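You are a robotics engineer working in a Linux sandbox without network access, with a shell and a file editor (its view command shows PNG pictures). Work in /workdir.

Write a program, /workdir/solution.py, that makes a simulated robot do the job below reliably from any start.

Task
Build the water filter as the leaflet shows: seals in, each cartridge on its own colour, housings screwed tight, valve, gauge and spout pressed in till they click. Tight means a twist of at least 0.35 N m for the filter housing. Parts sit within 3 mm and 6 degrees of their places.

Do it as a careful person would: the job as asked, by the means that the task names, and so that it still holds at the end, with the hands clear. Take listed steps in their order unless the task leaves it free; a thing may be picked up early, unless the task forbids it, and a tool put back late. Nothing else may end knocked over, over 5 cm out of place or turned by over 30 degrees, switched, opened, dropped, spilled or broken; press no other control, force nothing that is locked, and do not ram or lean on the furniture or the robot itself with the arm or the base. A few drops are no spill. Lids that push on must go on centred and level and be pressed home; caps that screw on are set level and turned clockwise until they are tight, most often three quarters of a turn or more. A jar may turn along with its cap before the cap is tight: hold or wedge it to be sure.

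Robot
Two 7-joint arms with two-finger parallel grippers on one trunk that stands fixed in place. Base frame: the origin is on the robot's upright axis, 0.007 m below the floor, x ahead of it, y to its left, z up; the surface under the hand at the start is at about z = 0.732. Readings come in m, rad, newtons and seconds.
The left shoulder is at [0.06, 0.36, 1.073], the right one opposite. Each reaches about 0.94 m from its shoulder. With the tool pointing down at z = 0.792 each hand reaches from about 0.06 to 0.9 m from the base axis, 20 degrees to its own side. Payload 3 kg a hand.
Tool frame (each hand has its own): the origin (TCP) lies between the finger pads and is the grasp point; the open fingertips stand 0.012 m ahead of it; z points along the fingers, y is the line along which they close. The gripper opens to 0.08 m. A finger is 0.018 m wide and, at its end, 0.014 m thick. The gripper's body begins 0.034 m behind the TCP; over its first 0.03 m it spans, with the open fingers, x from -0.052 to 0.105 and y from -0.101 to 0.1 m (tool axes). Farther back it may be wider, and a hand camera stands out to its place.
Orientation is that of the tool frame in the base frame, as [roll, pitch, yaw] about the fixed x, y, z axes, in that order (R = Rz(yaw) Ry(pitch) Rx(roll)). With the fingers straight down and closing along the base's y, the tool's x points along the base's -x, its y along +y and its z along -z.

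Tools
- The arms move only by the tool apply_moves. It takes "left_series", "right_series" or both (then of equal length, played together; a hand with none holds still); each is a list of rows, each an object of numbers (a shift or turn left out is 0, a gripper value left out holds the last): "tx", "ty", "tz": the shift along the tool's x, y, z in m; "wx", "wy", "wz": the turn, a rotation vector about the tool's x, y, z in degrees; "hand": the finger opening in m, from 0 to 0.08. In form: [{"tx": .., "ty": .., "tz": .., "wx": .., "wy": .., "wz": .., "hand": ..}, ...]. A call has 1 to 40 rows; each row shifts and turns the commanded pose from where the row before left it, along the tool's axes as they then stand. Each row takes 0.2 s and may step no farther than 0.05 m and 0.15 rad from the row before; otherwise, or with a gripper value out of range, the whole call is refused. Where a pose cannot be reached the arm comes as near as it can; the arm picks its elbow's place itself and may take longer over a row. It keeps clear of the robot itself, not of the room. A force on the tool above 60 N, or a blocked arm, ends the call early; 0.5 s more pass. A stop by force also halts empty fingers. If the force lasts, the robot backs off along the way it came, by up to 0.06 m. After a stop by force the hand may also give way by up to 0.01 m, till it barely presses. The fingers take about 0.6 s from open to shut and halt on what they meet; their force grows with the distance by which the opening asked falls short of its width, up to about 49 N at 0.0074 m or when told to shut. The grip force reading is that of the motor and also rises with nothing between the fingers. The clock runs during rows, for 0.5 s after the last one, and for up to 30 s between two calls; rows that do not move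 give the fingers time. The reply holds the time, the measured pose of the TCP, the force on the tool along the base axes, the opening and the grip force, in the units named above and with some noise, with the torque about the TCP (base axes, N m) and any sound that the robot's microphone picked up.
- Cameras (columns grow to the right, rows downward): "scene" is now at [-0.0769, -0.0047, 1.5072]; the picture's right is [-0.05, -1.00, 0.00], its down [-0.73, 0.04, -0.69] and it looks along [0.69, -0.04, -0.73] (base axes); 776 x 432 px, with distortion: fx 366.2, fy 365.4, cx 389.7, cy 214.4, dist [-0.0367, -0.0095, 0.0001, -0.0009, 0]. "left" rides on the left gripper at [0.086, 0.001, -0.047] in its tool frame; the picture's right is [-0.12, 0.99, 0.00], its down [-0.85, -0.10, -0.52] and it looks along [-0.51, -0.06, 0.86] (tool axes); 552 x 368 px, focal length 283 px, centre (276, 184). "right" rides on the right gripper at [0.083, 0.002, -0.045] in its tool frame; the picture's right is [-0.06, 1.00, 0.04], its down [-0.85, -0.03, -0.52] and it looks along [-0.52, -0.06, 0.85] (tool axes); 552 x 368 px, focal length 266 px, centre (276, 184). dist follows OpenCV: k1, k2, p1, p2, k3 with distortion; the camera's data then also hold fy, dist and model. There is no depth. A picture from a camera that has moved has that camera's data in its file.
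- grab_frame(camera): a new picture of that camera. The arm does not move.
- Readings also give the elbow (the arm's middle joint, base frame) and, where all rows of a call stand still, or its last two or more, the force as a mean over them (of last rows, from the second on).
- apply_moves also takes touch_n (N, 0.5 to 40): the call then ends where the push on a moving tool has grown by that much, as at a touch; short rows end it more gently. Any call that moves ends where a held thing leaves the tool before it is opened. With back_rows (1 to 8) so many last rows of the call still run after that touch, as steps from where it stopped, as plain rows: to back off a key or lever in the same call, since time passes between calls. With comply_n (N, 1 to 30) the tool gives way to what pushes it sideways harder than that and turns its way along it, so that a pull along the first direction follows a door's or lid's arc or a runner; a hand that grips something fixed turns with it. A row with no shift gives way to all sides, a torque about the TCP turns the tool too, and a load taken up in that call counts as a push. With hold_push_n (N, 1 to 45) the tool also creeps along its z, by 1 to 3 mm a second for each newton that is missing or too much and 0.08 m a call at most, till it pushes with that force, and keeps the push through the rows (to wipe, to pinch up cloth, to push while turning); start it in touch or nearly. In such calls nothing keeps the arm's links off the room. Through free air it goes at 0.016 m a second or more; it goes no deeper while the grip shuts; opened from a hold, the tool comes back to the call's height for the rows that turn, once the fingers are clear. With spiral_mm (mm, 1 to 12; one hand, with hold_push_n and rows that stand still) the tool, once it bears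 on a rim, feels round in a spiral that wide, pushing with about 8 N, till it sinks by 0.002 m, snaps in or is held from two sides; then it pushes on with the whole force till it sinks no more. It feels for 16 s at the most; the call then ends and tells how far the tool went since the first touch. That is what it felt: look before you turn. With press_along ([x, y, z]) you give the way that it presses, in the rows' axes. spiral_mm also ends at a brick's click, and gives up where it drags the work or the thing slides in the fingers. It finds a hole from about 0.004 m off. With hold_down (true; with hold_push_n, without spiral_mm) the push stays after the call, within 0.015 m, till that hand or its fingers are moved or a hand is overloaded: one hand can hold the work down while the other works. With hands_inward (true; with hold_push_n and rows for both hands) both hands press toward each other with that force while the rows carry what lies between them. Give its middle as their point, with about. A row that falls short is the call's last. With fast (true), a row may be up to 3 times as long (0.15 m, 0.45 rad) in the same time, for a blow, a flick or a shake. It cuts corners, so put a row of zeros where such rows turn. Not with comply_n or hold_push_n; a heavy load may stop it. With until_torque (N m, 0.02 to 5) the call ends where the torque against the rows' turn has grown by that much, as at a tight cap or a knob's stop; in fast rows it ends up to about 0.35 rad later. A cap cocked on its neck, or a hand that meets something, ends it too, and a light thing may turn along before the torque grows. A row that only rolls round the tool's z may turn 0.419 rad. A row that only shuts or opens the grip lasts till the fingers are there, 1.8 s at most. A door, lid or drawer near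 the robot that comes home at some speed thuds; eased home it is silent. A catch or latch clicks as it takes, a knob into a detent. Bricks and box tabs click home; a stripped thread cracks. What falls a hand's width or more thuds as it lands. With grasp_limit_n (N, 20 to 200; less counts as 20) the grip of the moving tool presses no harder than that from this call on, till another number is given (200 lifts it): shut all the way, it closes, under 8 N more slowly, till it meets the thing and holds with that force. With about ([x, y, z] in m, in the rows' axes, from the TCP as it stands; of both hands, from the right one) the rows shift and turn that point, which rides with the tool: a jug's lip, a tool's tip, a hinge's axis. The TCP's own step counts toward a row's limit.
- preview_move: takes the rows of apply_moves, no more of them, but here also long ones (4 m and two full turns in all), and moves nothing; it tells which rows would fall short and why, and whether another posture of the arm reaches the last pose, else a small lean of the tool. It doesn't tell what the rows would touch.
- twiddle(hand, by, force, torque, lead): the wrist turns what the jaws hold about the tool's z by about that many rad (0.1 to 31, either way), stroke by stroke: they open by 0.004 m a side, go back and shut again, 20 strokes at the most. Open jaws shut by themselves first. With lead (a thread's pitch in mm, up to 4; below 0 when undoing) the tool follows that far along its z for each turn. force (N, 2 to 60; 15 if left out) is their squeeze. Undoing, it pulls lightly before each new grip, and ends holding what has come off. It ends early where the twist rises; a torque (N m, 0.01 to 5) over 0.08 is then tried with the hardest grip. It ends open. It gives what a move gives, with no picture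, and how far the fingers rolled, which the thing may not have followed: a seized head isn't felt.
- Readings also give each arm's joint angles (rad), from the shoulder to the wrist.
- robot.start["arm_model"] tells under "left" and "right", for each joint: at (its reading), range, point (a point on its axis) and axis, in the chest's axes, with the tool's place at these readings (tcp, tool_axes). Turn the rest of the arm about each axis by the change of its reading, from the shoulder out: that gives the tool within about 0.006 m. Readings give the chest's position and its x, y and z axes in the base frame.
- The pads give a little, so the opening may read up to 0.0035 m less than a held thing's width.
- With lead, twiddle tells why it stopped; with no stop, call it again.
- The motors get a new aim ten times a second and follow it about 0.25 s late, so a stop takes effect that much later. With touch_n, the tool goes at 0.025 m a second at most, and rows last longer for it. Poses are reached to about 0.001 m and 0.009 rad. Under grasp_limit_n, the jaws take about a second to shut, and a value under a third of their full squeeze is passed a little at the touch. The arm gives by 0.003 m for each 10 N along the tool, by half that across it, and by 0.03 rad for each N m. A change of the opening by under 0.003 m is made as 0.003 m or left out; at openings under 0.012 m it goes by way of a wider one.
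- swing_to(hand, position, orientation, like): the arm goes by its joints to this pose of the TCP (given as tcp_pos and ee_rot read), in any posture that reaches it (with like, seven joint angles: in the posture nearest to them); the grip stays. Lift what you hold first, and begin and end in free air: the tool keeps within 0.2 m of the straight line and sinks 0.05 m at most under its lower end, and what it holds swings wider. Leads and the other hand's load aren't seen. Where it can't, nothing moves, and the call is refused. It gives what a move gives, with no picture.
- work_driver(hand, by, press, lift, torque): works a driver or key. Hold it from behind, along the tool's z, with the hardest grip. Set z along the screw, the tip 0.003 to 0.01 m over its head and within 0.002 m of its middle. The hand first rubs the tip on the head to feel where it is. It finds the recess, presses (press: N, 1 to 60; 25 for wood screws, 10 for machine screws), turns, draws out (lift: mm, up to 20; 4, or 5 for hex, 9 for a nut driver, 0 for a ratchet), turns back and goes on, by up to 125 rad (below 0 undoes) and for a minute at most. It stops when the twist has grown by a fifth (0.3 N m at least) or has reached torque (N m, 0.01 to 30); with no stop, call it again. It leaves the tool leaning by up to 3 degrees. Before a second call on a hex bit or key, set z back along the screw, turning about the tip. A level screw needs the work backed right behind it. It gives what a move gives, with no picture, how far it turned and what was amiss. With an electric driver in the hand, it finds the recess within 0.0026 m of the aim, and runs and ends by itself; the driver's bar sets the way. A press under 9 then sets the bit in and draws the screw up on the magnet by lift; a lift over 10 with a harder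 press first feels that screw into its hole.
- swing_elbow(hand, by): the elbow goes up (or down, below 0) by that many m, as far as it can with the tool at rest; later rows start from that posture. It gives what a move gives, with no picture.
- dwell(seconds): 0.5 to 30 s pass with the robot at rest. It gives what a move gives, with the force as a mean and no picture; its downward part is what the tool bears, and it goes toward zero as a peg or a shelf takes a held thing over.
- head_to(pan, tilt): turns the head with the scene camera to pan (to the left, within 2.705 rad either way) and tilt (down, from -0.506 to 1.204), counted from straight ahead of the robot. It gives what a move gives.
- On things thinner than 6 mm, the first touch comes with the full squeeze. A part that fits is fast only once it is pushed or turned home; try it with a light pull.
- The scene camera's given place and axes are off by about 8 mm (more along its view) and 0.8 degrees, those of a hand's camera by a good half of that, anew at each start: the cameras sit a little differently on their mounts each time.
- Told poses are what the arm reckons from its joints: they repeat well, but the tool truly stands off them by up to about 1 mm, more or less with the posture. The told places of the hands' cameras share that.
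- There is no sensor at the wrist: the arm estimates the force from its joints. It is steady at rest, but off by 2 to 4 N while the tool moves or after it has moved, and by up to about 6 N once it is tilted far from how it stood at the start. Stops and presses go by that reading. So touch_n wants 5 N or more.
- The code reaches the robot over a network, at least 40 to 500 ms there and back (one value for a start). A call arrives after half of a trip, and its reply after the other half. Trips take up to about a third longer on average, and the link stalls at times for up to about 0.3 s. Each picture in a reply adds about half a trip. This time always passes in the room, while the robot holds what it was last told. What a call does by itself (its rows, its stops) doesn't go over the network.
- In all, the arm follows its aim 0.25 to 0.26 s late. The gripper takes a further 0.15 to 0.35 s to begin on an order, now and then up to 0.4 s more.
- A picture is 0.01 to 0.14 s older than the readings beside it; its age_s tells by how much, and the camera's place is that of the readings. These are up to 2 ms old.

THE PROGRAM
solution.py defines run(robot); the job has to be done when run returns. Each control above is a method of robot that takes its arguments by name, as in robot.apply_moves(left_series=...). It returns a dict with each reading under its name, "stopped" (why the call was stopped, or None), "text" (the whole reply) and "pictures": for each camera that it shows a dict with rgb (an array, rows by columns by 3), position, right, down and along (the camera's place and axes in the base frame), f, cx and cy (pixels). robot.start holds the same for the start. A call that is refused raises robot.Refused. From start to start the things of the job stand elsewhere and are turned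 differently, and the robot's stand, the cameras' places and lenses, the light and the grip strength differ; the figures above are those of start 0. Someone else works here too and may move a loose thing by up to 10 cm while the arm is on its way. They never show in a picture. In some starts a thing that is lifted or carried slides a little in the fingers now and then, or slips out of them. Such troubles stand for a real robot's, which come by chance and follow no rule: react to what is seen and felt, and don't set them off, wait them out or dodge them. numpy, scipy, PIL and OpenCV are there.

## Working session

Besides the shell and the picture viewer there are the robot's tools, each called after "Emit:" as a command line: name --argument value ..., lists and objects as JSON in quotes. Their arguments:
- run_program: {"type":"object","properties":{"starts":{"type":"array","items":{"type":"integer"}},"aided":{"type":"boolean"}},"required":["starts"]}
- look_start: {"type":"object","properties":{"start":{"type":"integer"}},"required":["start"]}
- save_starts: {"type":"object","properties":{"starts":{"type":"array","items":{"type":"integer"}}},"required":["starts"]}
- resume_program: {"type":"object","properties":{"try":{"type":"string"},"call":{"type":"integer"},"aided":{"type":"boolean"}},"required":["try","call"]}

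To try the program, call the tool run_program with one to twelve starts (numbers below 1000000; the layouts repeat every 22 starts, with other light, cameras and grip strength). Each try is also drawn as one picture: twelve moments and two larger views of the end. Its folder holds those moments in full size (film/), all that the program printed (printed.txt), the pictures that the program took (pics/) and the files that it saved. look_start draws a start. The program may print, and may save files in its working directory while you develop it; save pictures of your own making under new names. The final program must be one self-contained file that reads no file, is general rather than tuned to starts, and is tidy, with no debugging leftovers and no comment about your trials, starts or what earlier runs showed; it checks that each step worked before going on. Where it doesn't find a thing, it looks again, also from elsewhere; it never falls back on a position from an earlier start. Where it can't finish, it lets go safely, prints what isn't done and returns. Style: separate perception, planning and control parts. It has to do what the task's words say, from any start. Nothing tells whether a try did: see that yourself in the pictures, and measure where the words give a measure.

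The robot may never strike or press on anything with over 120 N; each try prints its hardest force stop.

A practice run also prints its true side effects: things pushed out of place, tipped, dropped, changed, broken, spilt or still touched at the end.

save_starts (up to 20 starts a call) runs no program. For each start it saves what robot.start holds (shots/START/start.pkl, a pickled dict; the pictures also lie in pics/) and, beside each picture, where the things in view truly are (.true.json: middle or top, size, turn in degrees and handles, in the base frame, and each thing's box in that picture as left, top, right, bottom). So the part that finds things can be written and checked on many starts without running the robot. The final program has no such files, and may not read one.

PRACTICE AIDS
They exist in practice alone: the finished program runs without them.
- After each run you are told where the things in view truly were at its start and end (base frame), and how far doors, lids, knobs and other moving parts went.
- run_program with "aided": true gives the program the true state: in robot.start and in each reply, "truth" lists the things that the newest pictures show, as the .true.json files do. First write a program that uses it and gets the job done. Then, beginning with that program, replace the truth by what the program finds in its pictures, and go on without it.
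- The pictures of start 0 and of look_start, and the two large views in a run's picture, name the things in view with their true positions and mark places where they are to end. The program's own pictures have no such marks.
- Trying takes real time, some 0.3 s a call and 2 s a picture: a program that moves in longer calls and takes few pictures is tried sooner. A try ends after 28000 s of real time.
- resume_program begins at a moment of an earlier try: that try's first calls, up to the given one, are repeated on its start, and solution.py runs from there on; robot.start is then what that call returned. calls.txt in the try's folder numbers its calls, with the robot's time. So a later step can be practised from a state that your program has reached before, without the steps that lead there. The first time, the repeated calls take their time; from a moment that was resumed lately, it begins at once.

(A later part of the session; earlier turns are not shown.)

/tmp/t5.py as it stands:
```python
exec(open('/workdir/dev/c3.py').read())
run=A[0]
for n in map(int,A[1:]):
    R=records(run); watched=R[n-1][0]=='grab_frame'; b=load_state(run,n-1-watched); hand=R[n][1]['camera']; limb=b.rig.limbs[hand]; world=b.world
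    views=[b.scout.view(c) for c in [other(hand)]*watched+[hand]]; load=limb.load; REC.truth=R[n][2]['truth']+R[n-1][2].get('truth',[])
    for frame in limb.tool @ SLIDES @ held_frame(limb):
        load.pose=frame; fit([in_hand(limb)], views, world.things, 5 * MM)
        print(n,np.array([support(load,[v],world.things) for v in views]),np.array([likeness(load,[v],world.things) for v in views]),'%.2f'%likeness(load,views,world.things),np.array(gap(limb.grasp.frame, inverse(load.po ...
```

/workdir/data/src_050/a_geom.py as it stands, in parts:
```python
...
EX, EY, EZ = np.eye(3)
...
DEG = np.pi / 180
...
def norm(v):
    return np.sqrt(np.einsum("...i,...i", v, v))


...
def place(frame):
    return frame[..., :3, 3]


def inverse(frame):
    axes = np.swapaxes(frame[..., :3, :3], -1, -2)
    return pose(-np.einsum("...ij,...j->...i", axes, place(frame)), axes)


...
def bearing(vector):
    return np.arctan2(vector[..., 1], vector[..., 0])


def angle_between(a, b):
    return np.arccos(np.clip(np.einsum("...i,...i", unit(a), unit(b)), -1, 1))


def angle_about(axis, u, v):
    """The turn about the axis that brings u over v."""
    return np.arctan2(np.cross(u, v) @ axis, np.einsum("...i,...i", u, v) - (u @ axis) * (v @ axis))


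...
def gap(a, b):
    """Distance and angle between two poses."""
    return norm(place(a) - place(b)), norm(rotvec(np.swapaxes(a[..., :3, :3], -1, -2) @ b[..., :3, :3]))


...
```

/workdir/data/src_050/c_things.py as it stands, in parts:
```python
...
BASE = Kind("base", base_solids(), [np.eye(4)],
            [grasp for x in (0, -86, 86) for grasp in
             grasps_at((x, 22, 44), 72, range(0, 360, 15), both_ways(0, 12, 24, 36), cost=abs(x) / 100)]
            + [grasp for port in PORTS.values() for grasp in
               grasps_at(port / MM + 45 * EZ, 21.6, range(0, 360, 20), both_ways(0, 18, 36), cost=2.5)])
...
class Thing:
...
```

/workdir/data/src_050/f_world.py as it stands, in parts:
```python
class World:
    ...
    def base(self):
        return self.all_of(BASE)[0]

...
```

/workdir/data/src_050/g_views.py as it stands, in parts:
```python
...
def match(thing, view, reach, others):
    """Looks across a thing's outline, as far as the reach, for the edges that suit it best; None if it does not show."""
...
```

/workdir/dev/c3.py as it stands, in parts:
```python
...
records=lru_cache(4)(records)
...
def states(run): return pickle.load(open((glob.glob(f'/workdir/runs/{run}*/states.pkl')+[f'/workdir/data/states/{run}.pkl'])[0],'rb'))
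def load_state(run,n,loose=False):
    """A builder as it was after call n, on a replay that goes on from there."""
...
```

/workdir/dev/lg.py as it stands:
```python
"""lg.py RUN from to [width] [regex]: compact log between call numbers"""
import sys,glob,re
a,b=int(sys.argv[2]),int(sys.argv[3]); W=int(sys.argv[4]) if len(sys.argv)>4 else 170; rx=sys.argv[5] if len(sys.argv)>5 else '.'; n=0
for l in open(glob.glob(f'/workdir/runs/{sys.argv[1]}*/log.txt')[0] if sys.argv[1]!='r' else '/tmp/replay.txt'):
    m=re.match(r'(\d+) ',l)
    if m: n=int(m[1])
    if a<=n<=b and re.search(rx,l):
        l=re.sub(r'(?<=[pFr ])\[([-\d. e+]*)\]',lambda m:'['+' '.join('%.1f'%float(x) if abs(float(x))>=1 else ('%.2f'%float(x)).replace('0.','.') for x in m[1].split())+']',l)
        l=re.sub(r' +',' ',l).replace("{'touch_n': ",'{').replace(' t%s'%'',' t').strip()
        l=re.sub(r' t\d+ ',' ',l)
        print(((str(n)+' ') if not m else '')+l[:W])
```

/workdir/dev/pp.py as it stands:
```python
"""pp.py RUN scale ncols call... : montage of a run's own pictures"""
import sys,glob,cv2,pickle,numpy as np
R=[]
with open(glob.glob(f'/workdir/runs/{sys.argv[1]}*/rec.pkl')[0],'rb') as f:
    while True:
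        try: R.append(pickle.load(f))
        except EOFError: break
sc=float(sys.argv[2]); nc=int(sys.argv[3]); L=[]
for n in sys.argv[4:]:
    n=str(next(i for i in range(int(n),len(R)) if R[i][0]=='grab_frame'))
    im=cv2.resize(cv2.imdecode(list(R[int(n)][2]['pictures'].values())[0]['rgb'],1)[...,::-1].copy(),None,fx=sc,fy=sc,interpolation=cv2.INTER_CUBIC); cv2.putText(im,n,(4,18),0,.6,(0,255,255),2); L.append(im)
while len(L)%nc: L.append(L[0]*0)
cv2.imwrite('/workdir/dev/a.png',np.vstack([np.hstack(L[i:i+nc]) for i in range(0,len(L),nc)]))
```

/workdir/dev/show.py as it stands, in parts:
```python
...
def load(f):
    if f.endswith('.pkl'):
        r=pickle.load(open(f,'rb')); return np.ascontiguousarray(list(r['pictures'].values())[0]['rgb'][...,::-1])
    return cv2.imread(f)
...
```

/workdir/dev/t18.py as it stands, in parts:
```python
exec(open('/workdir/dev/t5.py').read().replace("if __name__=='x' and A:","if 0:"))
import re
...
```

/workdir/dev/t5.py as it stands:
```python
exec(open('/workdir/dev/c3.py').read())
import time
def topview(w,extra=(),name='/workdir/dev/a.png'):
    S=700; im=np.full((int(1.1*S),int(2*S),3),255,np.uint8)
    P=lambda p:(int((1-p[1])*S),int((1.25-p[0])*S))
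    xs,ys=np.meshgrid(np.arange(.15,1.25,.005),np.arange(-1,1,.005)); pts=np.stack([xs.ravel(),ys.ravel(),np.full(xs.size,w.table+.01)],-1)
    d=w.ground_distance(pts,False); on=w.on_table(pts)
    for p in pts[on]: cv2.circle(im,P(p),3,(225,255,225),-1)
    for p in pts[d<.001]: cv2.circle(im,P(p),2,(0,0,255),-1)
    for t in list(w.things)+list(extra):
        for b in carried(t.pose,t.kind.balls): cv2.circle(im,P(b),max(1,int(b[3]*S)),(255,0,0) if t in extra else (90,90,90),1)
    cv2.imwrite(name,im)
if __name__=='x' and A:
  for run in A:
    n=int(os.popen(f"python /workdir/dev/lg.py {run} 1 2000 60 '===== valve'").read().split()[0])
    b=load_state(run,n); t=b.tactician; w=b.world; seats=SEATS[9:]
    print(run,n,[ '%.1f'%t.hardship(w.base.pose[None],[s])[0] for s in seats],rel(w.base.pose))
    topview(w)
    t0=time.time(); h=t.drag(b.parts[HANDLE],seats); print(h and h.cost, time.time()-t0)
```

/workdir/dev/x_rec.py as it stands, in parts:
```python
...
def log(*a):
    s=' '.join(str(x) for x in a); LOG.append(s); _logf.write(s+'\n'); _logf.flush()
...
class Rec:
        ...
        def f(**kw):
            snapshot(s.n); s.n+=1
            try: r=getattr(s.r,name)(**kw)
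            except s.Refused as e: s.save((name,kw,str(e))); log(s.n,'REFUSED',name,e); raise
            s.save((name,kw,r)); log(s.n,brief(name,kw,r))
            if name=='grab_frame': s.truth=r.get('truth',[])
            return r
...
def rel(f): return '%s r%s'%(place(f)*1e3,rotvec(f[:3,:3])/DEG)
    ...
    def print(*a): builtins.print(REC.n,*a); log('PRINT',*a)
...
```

Emit:
run_program --starts '[189,214,205,206,207,217,218,204]' --aided true

```text
start 189: the program ran to its end; ended at 1874 s after 938 calls; force stops 0; side effects: none; picture: runs/050_start189/film.png
truly, at the start (base frame, m): filter base middle [0.788, -0.051, 0.758], turned 121.0 degrees; red seal middle [0.702, -0.176, 0.749], turned 32.0 degrees; white sediment cartridge middle [0.92, 0.098, 0.783], turned 178.0 degrees; red seal middle [0.658, -0.099, 0.749], turned -119.0 degrees; black carbon cartridge middle [0.944, -0.162, 0.783], turned -109.0 degrees; red seal middle [0.624, -0.02, 0.749], turned -168.0 degrees; orange mineral cartridge middle [0.737, -0.262, 0.783], turned 31.0 degrees; filter housing middle [0.895, 0.183, 0.762], turned 78.0 degrees; filter housing middle [0.695, 0.107, 0.762], turned 120.0 degrees; filter housing middle [0.581, 0.076, 0.797], turned 16.0 degrees; inlet valve middle [0.66, 0.324, 0.741], turned -142.0 degrees; pressure gauge middle [0.76, 0.281, 0.75], turned 111.0 degrees; swan neck spout middle [0.571, 0.248, 0.816], turned 94.0 degrees; leaflet middle [0.541, -0.246, 0.866], turned 106.0 degrees; fittings block middle [0.643, 0.222, 0.744], turned 94.0 degrees; seal rest middle [0.66, -0.098, 0.74], turned 117.0 degrees
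truly, at the end (base frame, m): filter base middle [0.723, 0.063, 0.758], turned -33.0 degrees; white sediment cartridge middle [0.663, 0.128, 0.811], turned 16.0 degrees; black carbon cartridge middle [0.735, 0.082, 0.811], turned -167.0 degrees; red seal middle [0.807, 0.035, 0.763], turned -46.0 degrees; orange mineral cartridge middle [0.807, 0.035, 0.811], turned -100.0 degrees; filter housing middle [0.663, 0.128, 0.829], turned 38.0 degrees; filter housing middle [0.735, 0.082, 0.829], turned -98.0 degrees; filter housing middle [0.808, 0.035, 0.829], turned -143.0 degrees; inlet valve middle [0.597, 0.093, 0.788], turned -33.0 degrees; pressure gauge middle [0.663, 0.05, 0.783], turned -33.0 degrees; swan neck spout middle [0.819, -0.052, 0.839], turned -34.0 degrees
283 housing at the black spigot: the housing is not where it was
solution.py:2028: UserWarning: Gimbal lock detected. Setting third angle to zero since it is not possible to uniquely determine all angles.
  self.swing(hand, joints, tool, splits - 1)
643 valve: the valve slipped out of the fingers
938 The water filter is built.
938 real 2790 cpu 717 mem 670

start 214: the program ran to its end; ended at 700 s after 283 calls; force stops 2, the hardest at 131 N; side effects: filter base is still touched; picture: runs/050_start214/film.png
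truly, at the start (base frame, m): filter base middle [0.785, -0.292, 0.743], turned 3.0 degrees; red seal middle [0.606, -0.341, 0.734], turned 6.0 degrees; white sediment cartridge middle [0.803, -0.423, 0.768], turned -172.0 degrees; red seal middle [0.581, -0.268, 0.734], turned -129.0 degrees; black carbon cartridge middle [0.518, -0.341, 0.768], turned -94.0 degrees; red seal middle [0.553, -0.184, 0.734], turned 37.0 degrees; orange mineral cartridge middle [0.666, -0.406, 0.768], turned -137.0 degrees; filter housing middle [0.844, 0.034, 0.746], turned -136.0 degrees; filter housing middle [0.693, -0.025, 0.746], turned 40.0 degrees; filter housing middle [0.313, 0.122, 0.746], turned 171.0 degrees; inlet valve middle [0.74, 0.211, 0.725], turned -118.0 degrees; pressure gauge middle [0.687, -0.152, 0.73], turned 180.0 degrees; swan neck spout middle [0.514, 0.112, 0.8], turned 108.0 degrees; leaflet middle [0.353, -0.193, 0.85], turned 92.0 degrees; fittings block middle [0.591, 0.104, 0.729], turned 108.0 degrees; seal rest middle [0.579, -0.264, 0.725], turned 110.0 degrees
truly, at the end (base frame, m): filter base middle [0.297, -0.521, 1.137], turned -8.0 degrees; red seal middle [0.606, -0.341, 0.734], turned 6.0 degrees; white sediment cartridge middle [0.803, -0.423, 0.768], turned -172.0 degrees; red seal middle [0.581, -0.268, 0.734], turned -129.0 degrees; black carbon cartridge middle [0.518, -0.341, 0.768], turned -94.0 degrees; red seal middle [0.553, -0.184, 0.734], turned 37.0 degrees; orange mineral cartridge middle [0.679, -0.47, 0.737], turned -170.0 degrees; filter housing middle [0.844, 0.034, 0.746], turned -136.0 degrees; filter housing middle [0.693, -0.025, 0.746], turned 40.0 degrees; filter housing middle [0.313, 0.122, 0.746],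 turned 171.0 degrees; inlet valve middle [0.74, 0.211, 0.725], turned -118.0 degrees; pressure gauge middle [0.687, -0.152, 0.731], turned -180.0 degrees; swan neck spout middle [0.514, 0.112, 0.8], turned 108.0 degrees; leaflet middle [0.371, -0.743, 0.85], turned 92.0 degrees
72 seal at the black spigot: the base is not where it should be
103 seal at the black spigot: the base is not where it should be
133 seal at the black spigot: the base is not where it should be
163 seal at the black spigot: the base is not where it should be
193 seal at the black spigot: the base is not where it should be
223 seal at the black spigot: the base is not where it should be
252 seal at the black spigot: the base is not where it should be
281 seal at the black spigot: the base is not where it should be
281 Stopped: the seal at the black spigot could not be fitted.
283 Not done: seal at the black spigot, seal at the white spigot, seal at the orange spigot, black cartridge, white cartridge, orange cartridge, housing at the black spigot, housing at the white spigot, housing at the orange spigot, valve, gauge, spout.
283 real 1072 cpu 147 mem 654

start 205: the program ran to its end; ended at 1347 s after 715 calls; force stops 0; side effects: none; picture: runs/050_start205/film.png
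truly, at the start (base frame, m): filter base middle [0.706, -0.169, 0.754], turned 78.0 degrees; red seal middle [0.571, -0.272, 0.745], turned -2.0 degrees; white sediment cartridge middle [0.459, -0.43, 0.779], turned 79.0 degrees; red seal middle [0.571, -0.187, 0.745], turned -172.0 degrees; black carbon cartridge middle [0.811, -0.204, 0.779], turned 144.0 degrees; red seal middle [0.569, -0.102, 0.745], turned -11.0 degrees; orange mineral cartridge middle [0.578, -0.355, 0.779], turned -11.0 degrees; filter housing middle [0.851, -0.067, 0.757], turned 9.0 degrees; filter housing middle [0.634, 0.302, 0.757], turned 99.0 degrees; filter housing middle [0.385, 0.172, 0.757], turned -78.0 degrees; inlet valve middle [0.738, 0.106, 0.737], turned -88.0 degrees; pressure gauge middle [0.824, 0.087, 0.742], turned -59.0 degrees; swan neck spout middle [0.499, 0.153, 0.812], turned 108.0 degrees; turmeric cup middle [0.542, -0.444, 0.746], turned 52.0 degrees; fittings block middle [0.575, 0.146, 0.74], turned 108.0 degrees; chilli cup middle [0.599, -0.495, 0.746], turned 150.0 degrees
truly, at the end (base frame, m): filter base middle [0.704, -0.169, 0.754], turned 78.0 degrees; red seal middle [0.7, -0.081, 0.759], turned 157.0 degrees; white sediment cartridge middle [0.664, -0.248, 0.807], turned -88.0 degrees; black carbon cartridge middle [0.683, -0.165, 0.807], turned 147.0 degrees; orange mineral cartridge middle [0.7, -0.08, 0.807], turned 17.0 degrees; filter housing middle [0.682, -0.164, 0.825], turned -169.0 degrees; filter housing middle [0.7, -0.08, 0.825], turned -29.0 degrees; filter housing middle [0.665, -0.248, 0.825], turned 167.0 degrees; inlet valve middle [0.722, -0.298, 0.784], turned 77.0 degrees; pressure gauge middle [0.738, -0.22, 0.779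], turned 78.0 degrees; swan neck spout middle [0.776, -0.038, 0.835], turned 79.0 degrees; leaflet middle [0.4, -0.718, 0.862], turned 95.0 degrees
53 seal at the black spigot: the seal slipped out of the fingers
715 The water filter is built.
715 real 1946 cpu 282 mem 654

start 206: the program ran to its end; ended at 2234 s after 981 calls; force stops 0; side effects: none; picture: runs/050_start206/film.png
truly, at the start (base frame, m): filter base middle [0.721, -0.171, 0.756], turned 88.0 degrees; red seal middle [0.615, -0.236, 0.747], turned -155.0 degrees; white sediment cartridge middle [0.875, -0.104, 0.781], turned -63.0 degrees; red seal middle [0.582, -0.152, 0.747], turned -7.0 degrees; black carbon cartridge middle [0.928, -0.347, 0.781], turned 39.0 degrees; red seal middle [0.557, -0.063, 0.747], turned 177.0 degrees; orange mineral cartridge middle [0.586, -0.333, 0.781], turned 5.0 degrees; filter housing middle [0.786, 0.037, 0.759], turned 97.0 degrees; filter housing middle [0.688, 0.281, 0.759], turned -58.0 degrees; filter housing middle [0.42, 0.146, 0.759], turned -94.0 degrees; inlet valve middle [0.634, 0.068, 0.739], turned -73.0 degrees; pressure gauge middle [0.503, 0.249, 0.748], turned 151.0 degrees; swan neck spout middle [0.577, 0.154, 0.814], turned 102.0 degrees; leaflet middle [0.42, -0.178, 0.864], turned 95.0 degrees; fittings block middle [0.651, 0.138, 0.742], turned 102.0 degrees; seal rest middle [0.586, -0.149, 0.738], turned 107.0 degrees
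truly, at the end (base frame, m): filter base middle [0.72, -0.17, 0.756], turned 88.0 degrees; white sediment cartridge middle [0.696, -0.255, 0.809], turned 115.0 degrees; black carbon cartridge middle [0.698, -0.17, 0.809], turned -173.0 degrees; red seal middle [0.7, -0.083, 0.761], turned 108.0 degrees; orange mineral cartridge middle [0.7, -0.083, 0.809], turned 34.0 degrees; filter housing middle [0.695, -0.255, 0.827], turned -139.0 degrees; filter housing middle [0.701, -0.083, 0.827], turned 16.0 degrees; filter housing middle [0.698, -0.169, 0.827], turned 107.0 degrees; inlet valve middle [0.76, -0.294, 0.786], turned 88.0 degrees; pressure gauge middle [0.763, -0.214, 0.781], turned 88.0 degrees; swan neck spout middle [0.767, -0.029, 0.837], turned 92.0 degrees; leaflet middle [0.425, -0.701, 0.864], turned 89.0 degrees
320 housing at the white spigot: the housing is not where it was
392 housing at the white spigot: the housing is not where it was
693 gauge: the gauge slipped out of the fingers
751 gauge: the gauge slipped out of the fingers
981 The water filter is built.
981 real 2742 cpu 489 mem 666

start 207: the program ran to its end; ended at 1473 s after 735 calls; force stops 0; side effects: none; picture: runs/050_start207/film.png
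truly, at the start (base frame, m): filter base middle [0.715, -0.171, 0.757], turned 97.0 degrees; red seal middle [0.571, -0.238, 0.748], turned -23.0 degrees; white sediment cartridge middle [0.861, -0.27, 0.782], turned 172.0 degrees; red seal middle [0.584, -0.15, 0.748], turned -170.0 degrees; black carbon cartridge middle [0.781, -0.403, 0.782], turned 16.0 degrees; red seal middle [0.585, -0.065, 0.748], turned 6.0 degrees; orange mineral cartridge middle [0.571, -0.345, 0.782], turned 117.0 degrees; filter housing middle [0.812, 0.122, 0.76], turned 159.0 degrees; filter housing middle [0.573, 0.03, 0.76], turned 124.0 degrees; filter housing middle [0.682, 0.316, 0.76], turned -131.0 degrees; inlet valve middle [0.412, 0.137, 0.739], turned 15.0 degrees; pressure gauge middle [0.669, 0.044, 0.749], turned -99.0 degrees; swan neck spout middle [0.493, 0.165, 0.814], turned 93.0 degrees; leaflet middle [0.389, -0.16, 0.864], turned 90.0 degrees; fittings block middle [0.564, 0.137, 0.743], turned 93.0 degrees; seal rest middle [0.58, -0.154, 0.739], turned 85.0 degrees
truly, at the end (base frame, m): filter base middle [0.772, -0.191, 0.757], turned -37.0 degrees; white sediment cartridge middle [0.716, -0.122, 0.81], turned -154.0 degrees; black carbon cartridge middle [0.785, -0.173, 0.81], turned -85.0 degrees; red seal middle [0.715, -0.122, 0.762], turned 163.0 degrees; orange mineral cartridge middle [0.855, -0.224, 0.81], turned 9.0 degrees; filter housing middle [0.854, -0.224, 0.828], turned -148.0 degrees; filter housing middle [0.785, -0.173, 0.828], turned -62.0 degrees; filter housing middle [0.716, -0.122, 0.828], turned -83.0 degrees; inlet valve middle [0.648, -0.153, 0.786], turned -37.0 degrees; pressure gauge middle [0.711, -0.2, 0.782], turned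 -37.0 degrees; swan neck spout middle [0.86, -0.311, 0.838], turned -37.0 degrees; leaflet middle [0.389, -0.722, 0.864], turned 93.0 degrees
735 The water filter is built.
735 real 2062 cpu 319 mem 662

start 217: the program ran to its end; ended at 1528 s after 795 calls; force stops 0; side effects: none; picture: runs/050_start217/film.png
truly, at the start (base frame, m): filter base middle [0.758, -0.08, 0.744], turned 118.0 degrees; red seal middle [0.617, -0.175, 0.735], turned 22.0 degrees; white sediment cartridge middle [0.764, -0.267, 0.769], turned 164.0 degrees; red seal middle [0.602, -0.101, 0.735], turned 7.0 degrees; black carbon cartridge middle [0.878, 0.036, 0.769], turned 151.0 degrees; red seal middle [0.583, -0.01, 0.735], turned -153.0 degrees; orange mineral cartridge middle [0.68, -0.3, 0.769], turned -179.0 degrees; filter housing middle [0.688, 0.13, 0.747], turned 107.0 degrees; filter housing middle [0.927, 0.124, 0.747], turned -92.0 degrees; filter housing middle [0.527, 0.352, 0.747], turned 106.0 degrees; inlet valve middle [0.861, 0.225, 0.727], turned -122.0 degrees; pressure gauge middle [0.557, 0.108, 0.736], turned 100.0 degrees; swan neck spout middle [0.547, 0.245, 0.802], turned 95.0 degrees; leaflet middle [0.465, -0.153, 0.852], turned 99.0 degrees; fittings block middle [0.62, 0.22, 0.73], turned 95.0 degrees; turmeric cup middle [0.686, -0.423, 0.736], turned 88.0 degrees
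truly, at the end (base frame, m): filter base middle [0.756, -0.097, 0.744], turned -97.0 degrees; white sediment cartridge middle [0.788, -0.014, 0.797], turned -63.0 degrees; black carbon cartridge middle [0.779, -0.1, 0.797], turned -85.0 degrees; red seal middle [0.777, -0.1, 0.749], turned 111.0 degrees; orange mineral cartridge middle [0.769, -0.186, 0.797], turned -5.0 degrees; filter housing middle [0.768, -0.185, 0.815], turned 176.0 degrees; filter housing middle [0.778, -0.1, 0.815], turned 110.0 degrees; filter housing middle [0.788, -0.015, 0.815], turned -153.0 degrees; inlet valve middle [0.727, 0.029, 0.774], turned -97.0 degrees; pressure gauge middle [0.718, -0.05, 0.769], turned -96.0 degrees; swan neck spout middle [0.696, -0.234, 0.825], turned -97.0 degrees; kitchen towel middle [0.334, -0.802, 0.855], its own corners [[0.261, -0.908, 0.855], [0.435, -0.877, 0.855], [0.405, -0.702, 0.855], [0.231, -0.733, 0.855]], 100% lying open
795 The water filter is built.
795 real 2493 cpu 537 mem 653

start 218: the program ran to its end; ended at 1531 s after 792 calls; force stops 1, the hardest at 60 N; side effects: none; picture: runs/050_start218/film.png
truly, at the start (base frame, m): filter base middle [0.878, -0.162, 0.749], turned -77.0 degrees; red seal middle [0.545, -0.316, 0.74], turned 177.0 degrees; white sediment cartridge middle [0.521, -0.41, 0.774], turned 55.0 degrees; red seal middle [0.54, -0.234, 0.74], turned 15.0 degrees; black carbon cartridge middle [0.637, -0.295, 0.774], turned -179.0 degrees; red seal middle [0.529, -0.151, 0.74], turned -167.0 degrees; orange mineral cartridge middle [0.702, -0.17, 0.774], turned 78.0 degrees; filter housing middle [0.753, 0.065, 0.752], turned 174.0 degrees; filter housing middle [0.632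, -0.068, 0.752], turned 39.0 degrees; filter housing middle [0.383, 0.087, 0.752], turned -117.0 degrees; inlet valve middle [0.484, -0.037, 0.732], turned -56.0 degrees; pressure gauge middle [0.674, 0.193, 0.737], turned -111.0 degrees; swan neck spout middle [0.497, 0.077, 0.807], turned 110.0 degrees; leaflet middle [0.344, -0.228, 0.857], turned 95.0 degrees; seal rest middle [0.537, -0.232, 0.731], turned 94.0 degrees; turmeric cup middle [0.533, -0.495, 0.741], turned 17.0 degrees
truly, at the end (base frame, m): filter base middle [0.749, -0.31, 0.749], turned -117.0 degrees; white sediment cartridge middle [0.807, -0.243, 0.802], turned 69.0 degrees; red seal middle [0.768, -0.32, 0.754], turned -142.0 degrees; black carbon cartridge middle [0.768, -0.32, 0.802], turned 175.0 degrees; orange mineral cartridge middle [0.73, -0.397, 0.802], turned 56.0 degrees; filter housing middle [0.73, -0.397, 0.82], turned 6.0 degrees; filter housing middle [0.807, -0.243, 0.82], turned 20.0 degrees; filter housing middle [0.768, -0.32, 0.82], turned 36.0 degrees; inlet valve middle [0.764, -0.181, 0.779], turned -117.0 degrees; pressure gauge middle [0.729, -0.252, 0.774], turned -116.0 degrees; swan neck spout middle [0.645, -0.418, 0.83], turned -117.0 degrees
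495 valve: the valve is not where it was
792 The water filter is built.
792 real 2127 cpu 323 mem 670

start 204: the program ran to its end; ended at 1362 s after 667 calls; force stops 0; side effects: none; picture: runs/050_start204/film.png
truly, at the start (base frame, m): filter base middle [0.626, -0.111, 0.743], turned -108.0 degrees; red seal middle [0.776, -0.044, 0.734], turned -35.0 degrees; white sediment cartridge middle [0.697, 0.056, 0.768], turned 111.0 degrees; red seal middle [0.747, -0.122, 0.734], turned -28.0 degrees; black carbon cartridge middle [0.44, 0.007, 0.768], turned -37.0 degrees; red seal middle [0.716, -0.204, 0.734], turned 145.0 degrees; orange mineral cartridge middle [0.554, 0.138, 0.768], turned -153.0 degrees; filter housing middle [0.393, -0.31, 0.746], turned -90.0 degrees; filter housing middle [0.455, -0.171, 0.746], turned 5.0 degrees; filter housing middle [0.583, -0.555, 0.746], turned -104.0 degrees; inlet valve middle [0.66, -0.318, 0.726], turned -96.0 degrees; pressure gauge middle [0.562, -0.318, 0.731], turned -73.0 degrees; swan neck spout middle [0.745, -0.441, 0.801], turned -94.0 degrees; cardamom cup middle [0.673, 0.175, 0.735], turned -42.0 degrees; chilli cup middle [0.789, 0.17, 0.735], turned -82.0 degrees; fittings block middle [0.677, -0.406, 0.729], turned -94.0 degrees
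truly, at the end (base frame, m): filter base middle [0.625, -0.109, 0.743], turned -108.0 degrees; red seal middle [0.62, -0.198, 0.748], turned 57.0 degrees; white sediment cartridge middle [0.673, -0.034, 0.796], turned 109.0 degrees; red seal middle [0.647, -0.116, 0.748], turned 25.0 degrees; black carbon cartridge middle [0.647, -0.116, 0.796], turned -63.0 degrees; orange mineral cartridge middle [0.621, -0.199, 0.796], turned 174.0 degrees; filter housing middle [0.646, -0.116, 0.814], turned 61.0 degrees; filter housing middle [0.672, -0.034, 0.814], turned -53.0 degrees; filter housing middle [0.62, -0.198, 0.814], turned -179.0 degrees; inlet valve middle [0.621, 0.021, 0.772], turned -108.0 degrees; pressure gauge middle [0.596, -0.055, 0.768], turned -107.0 degrees; swan neck spout middle [0.541, -0.232, 0.824], turned -107.0 degrees
667 The water filter is built.
667 real 1907 cpu 252 mem 659
```

```bash
cd /workdir && export OMP_NUM_THREADS=1; python dev/lg.py 050_start214 50 73 330; grep -n "60 N\|above 60\|force on the tool\b.*above\|too high\|overload" runs/050_start218/log.txt | cut -c1-400 | head
```

```text
50 r grip 80 p[786.6 -158.7 789.4] F[.00 -.80 .00] T[ 0.03 -0.16 -0.13] w79.7
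51 r swing p[784.0 -270.0 822.6] F[-.90 -.50 .80] T[ 0.07 -0.16 0.03] w79.7 q[ 0.13 0.87 -0.01 1.4 0. 0.87 -0.97]
52 pic right
52 refresh base moved [.21 -.10 .00] 0.1deg sup 0.70 like 0.66 TE [-.32 .13 .75] yaw 3.0 tilt 0
53 r rows5 {8.0} p[784.2 -270.3 762.2] F[1.1 -1.2 .30] T[0.16 0.08 0.18] w79.7
54 r grip 0 p[784.4 -270.3 762.1] F[5.7 -1.4 1.6] T[0.79 1.99 0.43] w71.3
55 r rows16 p[773.1 -256.9 761.9] F[-8.8 4.6 2.7] T[ 0.56 -1.29 0.41] w70.8 ['stopped in row 9 (right hand): F passed its limit at 60 N (the readings are from after the stop); the commanded pose is now the measured one']
56 r grip 80 p[769.7 -257.8 762.5] F[-14.8 .10 5.0] T[-0.08 -3.31 -0.29] w70.8 ['stopped in row 1 (right hand): F passed its limit at 131 N (the readings are from after the stop); the commanded pose is now the measured one']
57 r rows2 p[765.1 -260.5 808.7] F[1.0 -.90 -29.2] T[0.61 0.17 0.03] w70.8
58 r swing p[780.2 -333.8 869.6] F[1.1 -1.6 -26.3] T[ 0.7 0.19 -0.11] w70.8 q[-0.03 0.78 0.01 1.43 0.35 0.98 -1.68]
59 pic right
60 r swing p[806.1 -219.4 882.5] F[1.3 -2.5 -28.4] T[0.21 0.6 0.04] w70.8 q[ 0.11 0.91 0.19 1.17 -0.39 1.12 -2.76]
61 pic right
62 r swing p[736.7 -234.6 888.1] F[-.50 -.70 -28.4] T[ 0.25 -0.7 0.04] w70.8 q[ 0.1 0.67 0.15 1.56 -0.29 1. 0.63]
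63 pic right
64 r swing p[561.0 -449.9 1115.7] F[.20 -.40 -27.7] T[ 0.06 -0.42 -0.15] w70.8 q[-0.08 -0.14 -0.02 2.11 -0.23 1.2 0.74]
65 r swing p[299.9 -501.1 1149.6] F[2.1 .10 -27.8] T[-0.36 -0.11 -0.08] w70.8 q[-0.29 -0.95 -0.17 2.64 -0.15 1.43 0.83]
66 l swing p[663.1 227.4 1133.1] F[.20 -.10 -.50] T[-0.19 0.06 0.04] w79.9 q[ 0.15 0.03 0.07 1.96 0. 0.89 -0.36]
67 l swing p[704.2 -177.5 857.1] F[-.20 .30 1.3] T[ 0.09 -0.19 0.05] w79.9 q[0.39 1.05 0.42 1.3 0.3 0.27 0.68]
68 pic left
69 l swing p[772.3 -164.5 869.0] F[-.40 .60 1.4] T[ 0.02 -0.04 -0.05] w79.9 q[ 0.38 1.23 0.44 0.95 0.15 0.41 -2.36]
70 pic left
71 l swing p[700.2 -260.9 882.6] F[.00 .50 -.20] T[-0.18 0.16 -0.07] w79.9 q[ 0.82 1.2 -0.07 0.86 -0.47 0.5 -2.81]
72 pic left
72 PRINT seal at the black spigot: the base is not where it should be
73 l swing p[713.0 280.0 1195.4] F[-.20 1.3 1.8] T[-0.21 0.17 0.22] w79.9 q[ 0.39 0.11 -0.21 1.73 -0.37 1. -2.11]
258:162 r rows11 {'touch_n': 25} t331 p[ 731.  -396.6  768.4] F[-0.7 -0.8  0.7] T[ 0.17 -0.1   0.02] w21.9 ['stopped in row 9 (right hand): F passed its limit at 60 N (the readings are from after the stop); the commanded pose is now the measured one']
```

```bash
cd /workdir && export OMP_NUM_THREADS=1 && cat > dev/t22.py <<'E'
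exec(open('/workdir/dev/t5.py').read().replace("if __name__=='x' and A:","if 0:"))
run='050_start214'; R=records(run)
for n in (54,55,56,57): print(n,R[n][2]['text'][:60].replace('\n','|'),[l for l in R[n][2]['text'].splitlines() if l.startswith('right') or not l.startswith(('left','t:','chest','head'))])
print([ {k:round(v*(1e3 if k[0]=='t' else 1),1) for k,v in r.items()} for r in R[55][1]['right_series']])
b=load_state(run,54); w=b.world; l=b.rig.limbs['right']; print(rel(inverse(w.base.pose)@l.tool), (inverse(w.base.pose)@l.tool)[:3,1])
t1=load_state(run,55).rig.limbs['right'].tool
topview(w,[Thing(BASE,t1@inverse(l.tool)@w.base.pose)])
E
python dev/t22.py; python dev/lg.py 050_start218 155 168 260; for r in 049_start192 048_start170; do python dev/lg.py $r 50 140 200 'grip 0|rows[0-9][0-9] p' | head -4; done
```

```text
54 t: 180.3|left_tcp_pos: [0.2999, 0.5003, 1.1577]|left_ee_rot: ['right_tcp_pos: [0.7844, -0.2703, 0.7621]', 'right_ee_rot: [-3.14, -0.003, -2.051]', 'right_contact_force: [5.7, -1.4, 1.6]', 'right_mean force: [1.27, -1.28, 0.78]', 'right_ft_torque: [0.79, 1.99, 0.43]', 'right_width: 0.0713', 'right_grip_force: 45.6', 'right_joint angles: [0.126, 0.988, -0.002, 1.356, -0.003, 0.798, -0.965]', 'right_elbow: [0.367, -0.321, 1.178]', "right joints allow a turn about the tool's z of: [3.316, -2.967]"]
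55 t: 183.1|left_tcp_pos: [0.3, 0.5006, 1.1575]|left_ee_rot: [3 ['right_tcp_pos: [0.7731, -0.2569, 0.7619]', 'right_ee_rot: [-3.14, 0.0, -1.47]', 'right_contact_force: [-8.8, 4.6, 2.7]', 'right_ft_torque: [0.56, -1.29, 0.41]', 'right_width: 0.0708', 'right_grip_force: 44.4', 'right_joint angles: [0.054, 0.96, 0.112, 1.415, -0.131, 0.771, -1.461]', 'right_elbow: [0.3648, -0.3342, 1.1869]', "right joints allow a turn about the tool's z of: [4.014, -2.443]", 'stops so far: 1, the hardest at 60 N', 'stopped in row 9 (right hand): the force on the tool passed its limit at 60 N (the readings are from after the stop); the commanded pose is now the measured one']
56 t: 185.5|left_tcp_pos: [0.2997, 0.5003, 1.1578]|left_ee_rot: ['right_tcp_pos: [0.7697, -0.2578, 0.7625]', 'right_ee_rot: [3.141, 0.003, -1.493]', 'right_contact_force: [-14.8, 0.1, 5.0]', 'right_mean force: [-7.34, -0.37, 4.81]', 'right_ft_torque: [-0.08, -3.31, -0.29]', 'right_width: 0.0708', 'right_grip_force: 0.1', 'right_joint angles: [0.052, 0.951, 0.112, 1.433, -0.126, 0.764, -1.442]', 'right_elbow: [0.3642, -0.335, 1.1899]', "right joints allow a turn about the tool's z of: [4.014, -2.443]", 'stops so far: 2, the hardest at 131 N', 'stopped in row 1 (right hand): the force on the tool passed its limit at 131 N (the readings are from after the stop); the commanded pose is now the measured one']
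57 t: 186.9|left_tcp_pos: [0.3008, 0.4998, 1.1575]|left_ee_rot: ['right_tcp_pos: [0.7651, -0.2605, 0.8087]', 'right_ee_rot: [3.126, 0.024, -1.51]', 'right_contact_force: [1.0, -0.9, -29.2]', 'right_ft_torque: [0.61, 0.17, 0.03]', 'right_width: 0.0708', 'right_grip_force: 0.0', 'right_joint angles: [0.028, 0.846, 0.133, 1.487, -0.101, 0.827, -1.445]', 'right_elbow: [0.3508, -0.3411, 1.2212]', "right joints allow a turn about the tool's z of: [4.014, -2.443]", 'stops so far: 2, the hardest at 131 N']
[{'tx': 0.0, 'ty': 0.0, 'tz': -4.0, 'wx': 0.0, 'wy': 0.0, 'wz': 0.0}, {'tx': -0.0, 'ty': 0.0, 'tz': 0.0, 'wx': 0.0, 'wy': 0.0, 'wz': 0.0}, {'tx': -2.1, 'ty': 3.7, 'tz': -0.0, 'wx': 0.0, 'wy': -0.0, 'wz': -6.5}, {'tx': -2.5, 'ty': 3.4, 'tz': -0.0, 'wx': -0.0, 'wy': -0.0, 'wz': -6.5}, {'tx': -2.4, 'ty': 2.8, 'tz': -0.0, 'wx': -0.0, 'wy': -0.0, 'wz': -6.5}, {'tx': -2.7, 'ty': 2.5, 'tz': -0.0, 'wx': 0.0, 'wy': -0.0, 'wz': -6.5}, {'tx': -2.5, 'ty': 1.9, 'tz': -0.0, 'wx': 0.0, 'wy': -0.0, 'wz': -6.5}, {'tx': -2.7, 'ty': 1.6, 'tz': -0.0, 'wx': -0.0, 'wy': -0.0, 'wz': -6.5}, {'tx': -2.4, 'ty': 1.0, 'tz': -0.0, 'wx': 0.0, 'wy': 0.0, 'wz': -6.5}, {'tx': -2.5, 'ty': 0.8, 'tz': -0.0, 'wx': -0.0, 'wy': -0.0, 'wz': -6.5}, {'tx': -2.1, 'ty': 0.2, 'tz': -0.0, 'wx': 0.0, 'wy': 0.0, 'wz': -6.5}, {'tx': -2.1, 'ty': -0.0, 'tz': -0.0, 'wx': 0.0, 'wy': -0.0, 'wz': -6.5}, {'tx': -1.6, 'ty': -0.6, 'tz': -0.0, 'wx': 0.0, 'wy': -0.0, 'wz': -6.5}, {'tx': -1.5, 'ty': -0.7, 'tz': -0.0, 'wx': 0.0, 'wy': -0.0, 'wz': -6.5}, {'tx': 0.0, 'ty': 0.0, 'tz': 0.0, 'wx': 0.0, 'wy': 0.0, 'wz': 0.0}, {'tx': 0.0, 'ty': -0.0, 'tz': 4.0, 'wx': 0.0, 'wy': 0.0, 'wz': 0.0}]
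[ 0.09 21.85 44.1 ] r[  89.74 -155.92    0.26] [-0.86  0.5  -0.  ]
155 r rows4 {8.0} p[710.2 -415.3 781.0] F[-1.4 -1.8 1.2] T[ 0.34 -0.25 -0.01] w5.8
156 r grip 12 p[710.2 -415.2 781.0] F[-.90 -1.3 .20] T[ 0.18 -0.16 0.05] w11.8
157 r rows2 p[709.8 -415.2 841.1] F[-1.3 -.40 .20] T[ 0.11 -0.22 -0.01] w11.8
157 stroke 1.57 of 1.57 right tilt 0 w15 cost 0.1
158 r grip 22 p[709.8 -415.2 841.0] F[-1.3 -.40 -.10] T[ 0.11 -0.22 -0.01] w21.9
159 r swing p[728.4 -398.2 846.6] F[-.40 -1.2 .00] T[ 0.25 0.01 -0.11] w21.9 q[-0.08 0.65 0.03 1.73 -0.02 0.76 -1.16]
160 pic right
160 refresh base moved [2.2 2.2 .00] 0.5deg sup 0.73 like 0.66 TE [-.89 -.26 .35] yaw -116.0 tilt 0
161 r rows2 p[731.4 -396.8 787.5] F[.70 .00 .20] T[-0.02 0.04 0.02] w21.9
162 r rows11 {25} p[731.0 -396.6 768.4] F[-.70 -.80 .70] T[ 0.17 -0.1 0.02] w21.9 ['stopped in row 9 (right hand): F passed its limit at 60 N (the readings are from after the stop); the commanded pose is now the measured one']
163 r rows13 p[731.2 -396.6 786.6] F[-.20 -.50 1.3] T[ 0.11 -0.03 -0.1 ] w21.9
164 r rows11 {25} p[731.7 -396.7 768.4] F[-8.0 -.50 17.7] T[0.17 0.01 0.13] w21.7
165 r rows3 p[731.1 -397.1 846.6] F[-.90 -.50 -.10] T[ 0.22 -0.09 -0.09] w21.9
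166 pic right
167 r swing p[730.8 -395.1 839.8] F[1.2 -.30 .70] T[ 0.04 0.1 -0.13] w21.9 q[-0.24 0.68 0.2 1.72 -0.1 0.75 -0.02]
168 pic right
168 refresh base moved [-.35 -.17 .00] 0.1deg sup 0.69 like 0.71 TE [-.55 -.09 .35] yaw -116.0 tilt 0
168 refresh seal moved [-1.1 .21 -.80] 0.4deg sup 0.68 like 0.83 [86.0 21.3 27.2] r[.08 .41 75.3] TE [-.03 .51 .41] yaw 82.0 tilt 0
168 ===== black cartridge
168 pick ['right tilt 0 w39 cost 0.1', None]
130 r grip 0 p[784.9 -270.5 761.9] F[-2.6 -.60 1.2] T[ 0.55 -1.4 0.21] w71.2
97 r grip 0 p[783.8 -270.9 760.8] F[1.7 1.7 .70] T[-0.34 0.42 0.05] w71.2
120 r grip 0 p[570.9 -245.1 743.7] F[.60 1.6 1.9] T[-0.1 -0.07 0.13] w6.2
```

View /workdir/dev/a.png

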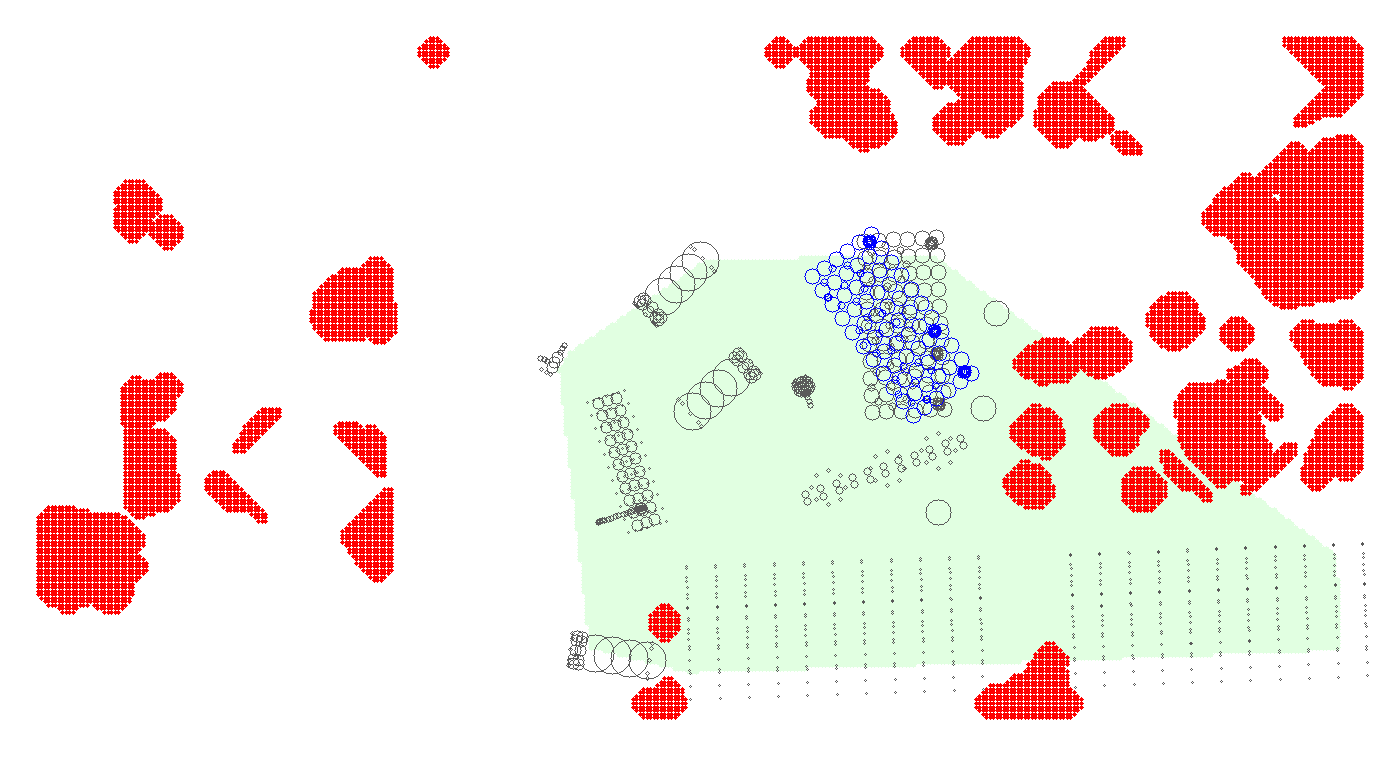

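```bash
cd /workdir && export OMP_NUM_THREADS=1 && cat > dev/t23.py <<'E'
exec(open('/workdir/dev/c3.py').read())
import re
for r in sorted(sum([glob.glob(f'/workdir/runs/{p}_start*') for p in A],[])):
    if not os.path.exists(r+'/states.pkl'): continue
    S=pickle.load(open(r+'/states.pkl','rb')); L={}
    for l in open(r+'/log.txt'):
        m=re.match(r'(\d+) ([lr]) (.*)',l)
        if m: L[int(m[1])]=(m[2],m[3])
    bp=lambda n:[p for k,p,m in S[n]['things'] if k=='base'][0]
    for n,(h,s) in L.items():
        if s.startswith('grip 0') and n+1 in L and n+2 in L and L[n+2][1].startswith('grip') and n+22<len(S) and any(k=='base' for k,p,m in S[n]['things']):
            w=float(re.search(r' w([\d.]+)',s)[1]); hand={'l':'left','r':'right'}[h]
            t0,t1=S[n]['limbs'][hand][1],S[n+1]['limbs'][hand][1]; b0=bp(n)
            if gap(b0,bp(n+2))[0]<1e-4: continue
            want=t1@inverse(t0)@b0; got=bp(n+22); f=inverse(b0)@t0
            print(os.path.basename(r),n,'w%.0f x%.0f dir %.0f tilt %.0f turn %.0f shift %.0f | miss %.0f deg %.0f mm'%(w,f[0,3]*1e3,bearing(f[:3,1])/DEG%180,angle_between(f[:3,2],-EZ)/DEG,angle_about(EZ,b0[:3,0],want[:3,0])/DEG,norm(place(t1-t0))*1e3,angle_about(EZ,want[:3,0],got[:3,0])/DEG,norm(place(got-want)[:2])*1e3),re.search(r'F\[.*?\] T\[.*?\]',L[n+1][1])[0],'STOP' if 'stopped' in L[n+1][1] else '')
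E
python dev/t23.py '04[0-9]' 050; python dev/pp.py 050_start214 1.3 2 52 59
```

```text
042_start79 169 w71 x1 dir 105 tilt 0 turn -11 shift 52 | miss 4 deg 10 mm F[-2.4  0.4 -2.6] T[-0.4   0.29 -0.1 ] 
042_start82 57 w71 x-0 dir 30 tilt 0 turn 56 shift 42 | miss -20 deg 7 mm F[-1.7 -3.8  0.8] T[ 0.23  0.13 -0.43] 
042_start85 521 w56 x-1 dir 150 tilt 10 turn 145 shift 91 | miss 1 deg 2 mm F[ 2.6 -0.5  1.4] T[ 0.06  1.1  -0.26] 
043_start101 122 w71 x-0 dir 150 tilt 0 turn -9 shift 31 | miss 1 deg 1 mm F[-0.8  0.7 -1.5] T[0.37 0.06 0.13] 
043_start107 455 w57 x-0 dir 150 tilt 0 turn -121 shift 29 | miss 2 deg 2 mm F[ -1.    2.  -15.4] T[-0.07  0.19 -0.03] 
043_start108 57 w21 x115 dir 110 tilt 18 turn -39 shift 234 | miss 2 deg 13 mm F[4.4 8.  2.2] T[0.35 0.38 0.01] 
043_start97 470 w57 x-0 dir 75 tilt 0 turn -143 shift 105 | miss 1 deg 1 mm F[-7.2 -1.   0.1] T[-0.03 -0.21 -0.04] 
044_start101 116 w71 x0 dir 150 tilt 0 turn -10 shift 36 | miss 1 deg 1 mm F[-1.   2.4 -7.8] T[-0.3  -0.08  0.06] 
044_start101 532 w57 x-0 dir 90 tilt 0 turn -155 shift 150 | miss 0 deg 0 mm F[ -0.2   0.9 -13.5] T[ 0.22 -0.16  0.16] 
044_start104 93 w71 x0 dir 30 tilt 0 turn 75 shift 31 | miss -68 deg 19 mm F[-7.9  1.1  2.1] T[ 0.1  -0.28 -0.47] STOP
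044_start104 149 w71 x0 dir 30 tilt 0 turn 64 shift 33 | miss -44 deg 10 mm F[-5.4 -2.1  0. ] T[ 0.22  0.03 -0.57] 
044_start104 205 w71 x0 dir 30 tilt 0 turn 37 shift 21 | miss -29 deg 8 mm F[-4.3 -7.9  3.4] T[ 0.53 -0.03 -0.67] 
044_start104 261 w71 x0 dir 60 tilt 12 turn 21 shift 23 | miss -10 deg 4 mm F[-4.8  5.2 -0.9] T[ 0.02 -0.16 -0.35] 
044_start104 731 w57 x0 dir 150 tilt 0 turn -1 shift 30 | miss 0 deg 0 mm F[ -4.3 -12.5   4.4] T[ 0.    0.29 -0.29] 
044_start123 305 w56 x0 dir 90 tilt 0 turn -1 shift 27 | miss 0 deg 0 mm F[-2.2 -3.6 -0.4] T[0.06 0.32 0.42] 
044_start123 607 w57 x0 dir 75 tilt 0 turn -160 shift 123 | miss -0 deg 1 mm F[  0.5   0.4 -23.4] T[ 0.36 -0.38  0.31] 
046_start110 57 w21 x-115 dir 170 tilt 36 turn -1 shift 60 | miss -11 deg 25 mm F[-0.3 -0.2 -1.4] T[ 0.3   0.17 -0.17] 
046_start110 138 w21 x-115 dir 170 tilt 36 turn 4 shift 46 | miss -0 deg 0 mm F[-0.2 -0.2 -2.2] T[-0.04  0.09 -0.05] 
046_start113 55 w21 x-43 dir 10 tilt 18 turn 41 shift 100 | miss -12 deg 13 mm F[-1.5  3.9 -0.9] T[ 0.18 -0.39 -0.03] 
046_start114 58 w22 x115 dir 170 tilt 18 turn -23 shift 114 | miss -0 deg 0 mm F[-0.1 -2.9 -6.7] T[ 0.21 -0.32 -0.07] 
046_start115 55 w21 x115 dir 170 tilt 36 turn -39 shift 136 | miss -0 deg 0 mm F[ 4.2 -8.   8.6] T[0.5  0.17 0.34] 
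046_start115 141 w21 x114 dir 170 tilt 18 turn -25 shift 43 | miss 14 deg 32 mm F[ 1.1  4.9 -5.6] T[-0.54  0.51  0.6 ] 
046_start115 222 w21 x115 dir 10 tilt 36 turn -10 shift 15 | miss 14 deg 30 mm F[-4.7  1.  -1.8] T[0.26 0.06 0.1 ] 
046_start115 370 w21 x-115 dir 110 tilt 18 turn -19 shift 60 | miss 5 deg 11 mm F[-2.9 -1.9 -0.6] T[0.05 0.04 0.43] 
046_start116 54 w21 x-43 dir 170 tilt 18 turn -4 shift 35 | miss -0 deg 0 mm F[-2.3  4.2 -2.4] T[-0.23  0.25  0.26] 
046_start116 324 w21 x-43 dir 170 tilt 18 turn -1 shift 10 | miss 0 deg 1 mm F[-4.  -1.4 -0.5] T[ 0.09 -0.2  -0.06] 
046_start90 56 w22 x-43 dir 10 tilt 18 turn 35 shift 50 | miss -0 deg 0 mm F[-1.9  8.9  2.7] T[-0.18 -0.04 -0.47] 
047_start146 443 w57 x0 dir 120 tilt 0 turn -15 shift 57 | miss -0 deg 1 mm F[  1.3   0.  -16.7] T[ 0.26 -0.03 -0.09] 
048_start163 443 w56 x-0 dir 165 tilt 0 turn -132 shift 96 | miss 0 deg 0 mm F[-3.3 -2.  -3.1] T[-0.39 -1.92 -0.14] 
048_start170 97 w71 x0 dir 30 tilt 0 turn 86 shift 49 | miss -4 deg 3 mm F[ 0.3  1.2 -4.6] T[ 0.12 -0.05  0.14] 
048_start173 489 w57 x1 dir 105 tilt 0 turn -70 shift 123 | miss 10 deg 3 mm F[-9.8 -6.4  1.6] T[-0.54 -1.46 -0.21] 
048_start173 646 w56 x-2 dir 119 tilt 10 turn -95 shift 30 | miss 9 deg 2 mm F[-5.5 -3.5  1.4] T[-0.02 -0.34 -0.01] 
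048_start174 57 w22 x114 dir 10 tilt 18 turn -22 shift 174 | miss -2 deg 10 mm F[-2.   2.1 -1. ] T[ 0.13 -0.02  0.11] 
049_start192 130 w71 x0 dir 30 tilt 0 turn 78 shift 38 | miss -4 deg 2 mm F[ 1.6 -0.6 -1.3] T[-0.32  0.33 -0.19] 
049_start192 472 w56 x-0 dir 135 tilt 0 turn -0 shift 67 | miss -0 deg 1 mm F[ 2.1 -2.4  2.3] T[ 0.41  0.16 -0.17] 
049_start192 599 w56 x0 dir 60 tilt 0 turn -94 shift 77 | miss 0 deg 0 mm F[ -0.6  -1.1 -17.8] T[ 0.27 -0.22 -0.15] 
050_start189 586 w57 x1 dir 120 tilt 10 turn -154 shift 145 | miss 0 deg 0 mm F[ -0.8   3.7 -24. ] T[ 0.43  0.28 -0.07] 
050_start207 444 w56 x-0 dir 60 tilt 0 turn -131 shift 87 | miss -0 deg 0 mm F[ -1.4   2.8 -13.1] T[-0.37 -0.19  0.  ] 
050_start214 54 w71 x0 dir 150 tilt 0 turn 33 shift 18 | miss -0 deg 0 mm F[-8.8  4.6  2.7] T[ 0.56 -1.29  0.41] STOP
050_start218 54 w21 x115 dir 110 tilt 18 turn -37 shift 235 | miss -2 deg 3 mm F[-0.9  4.4  2. ] T[-0.01 -0.25  0.35] 
```

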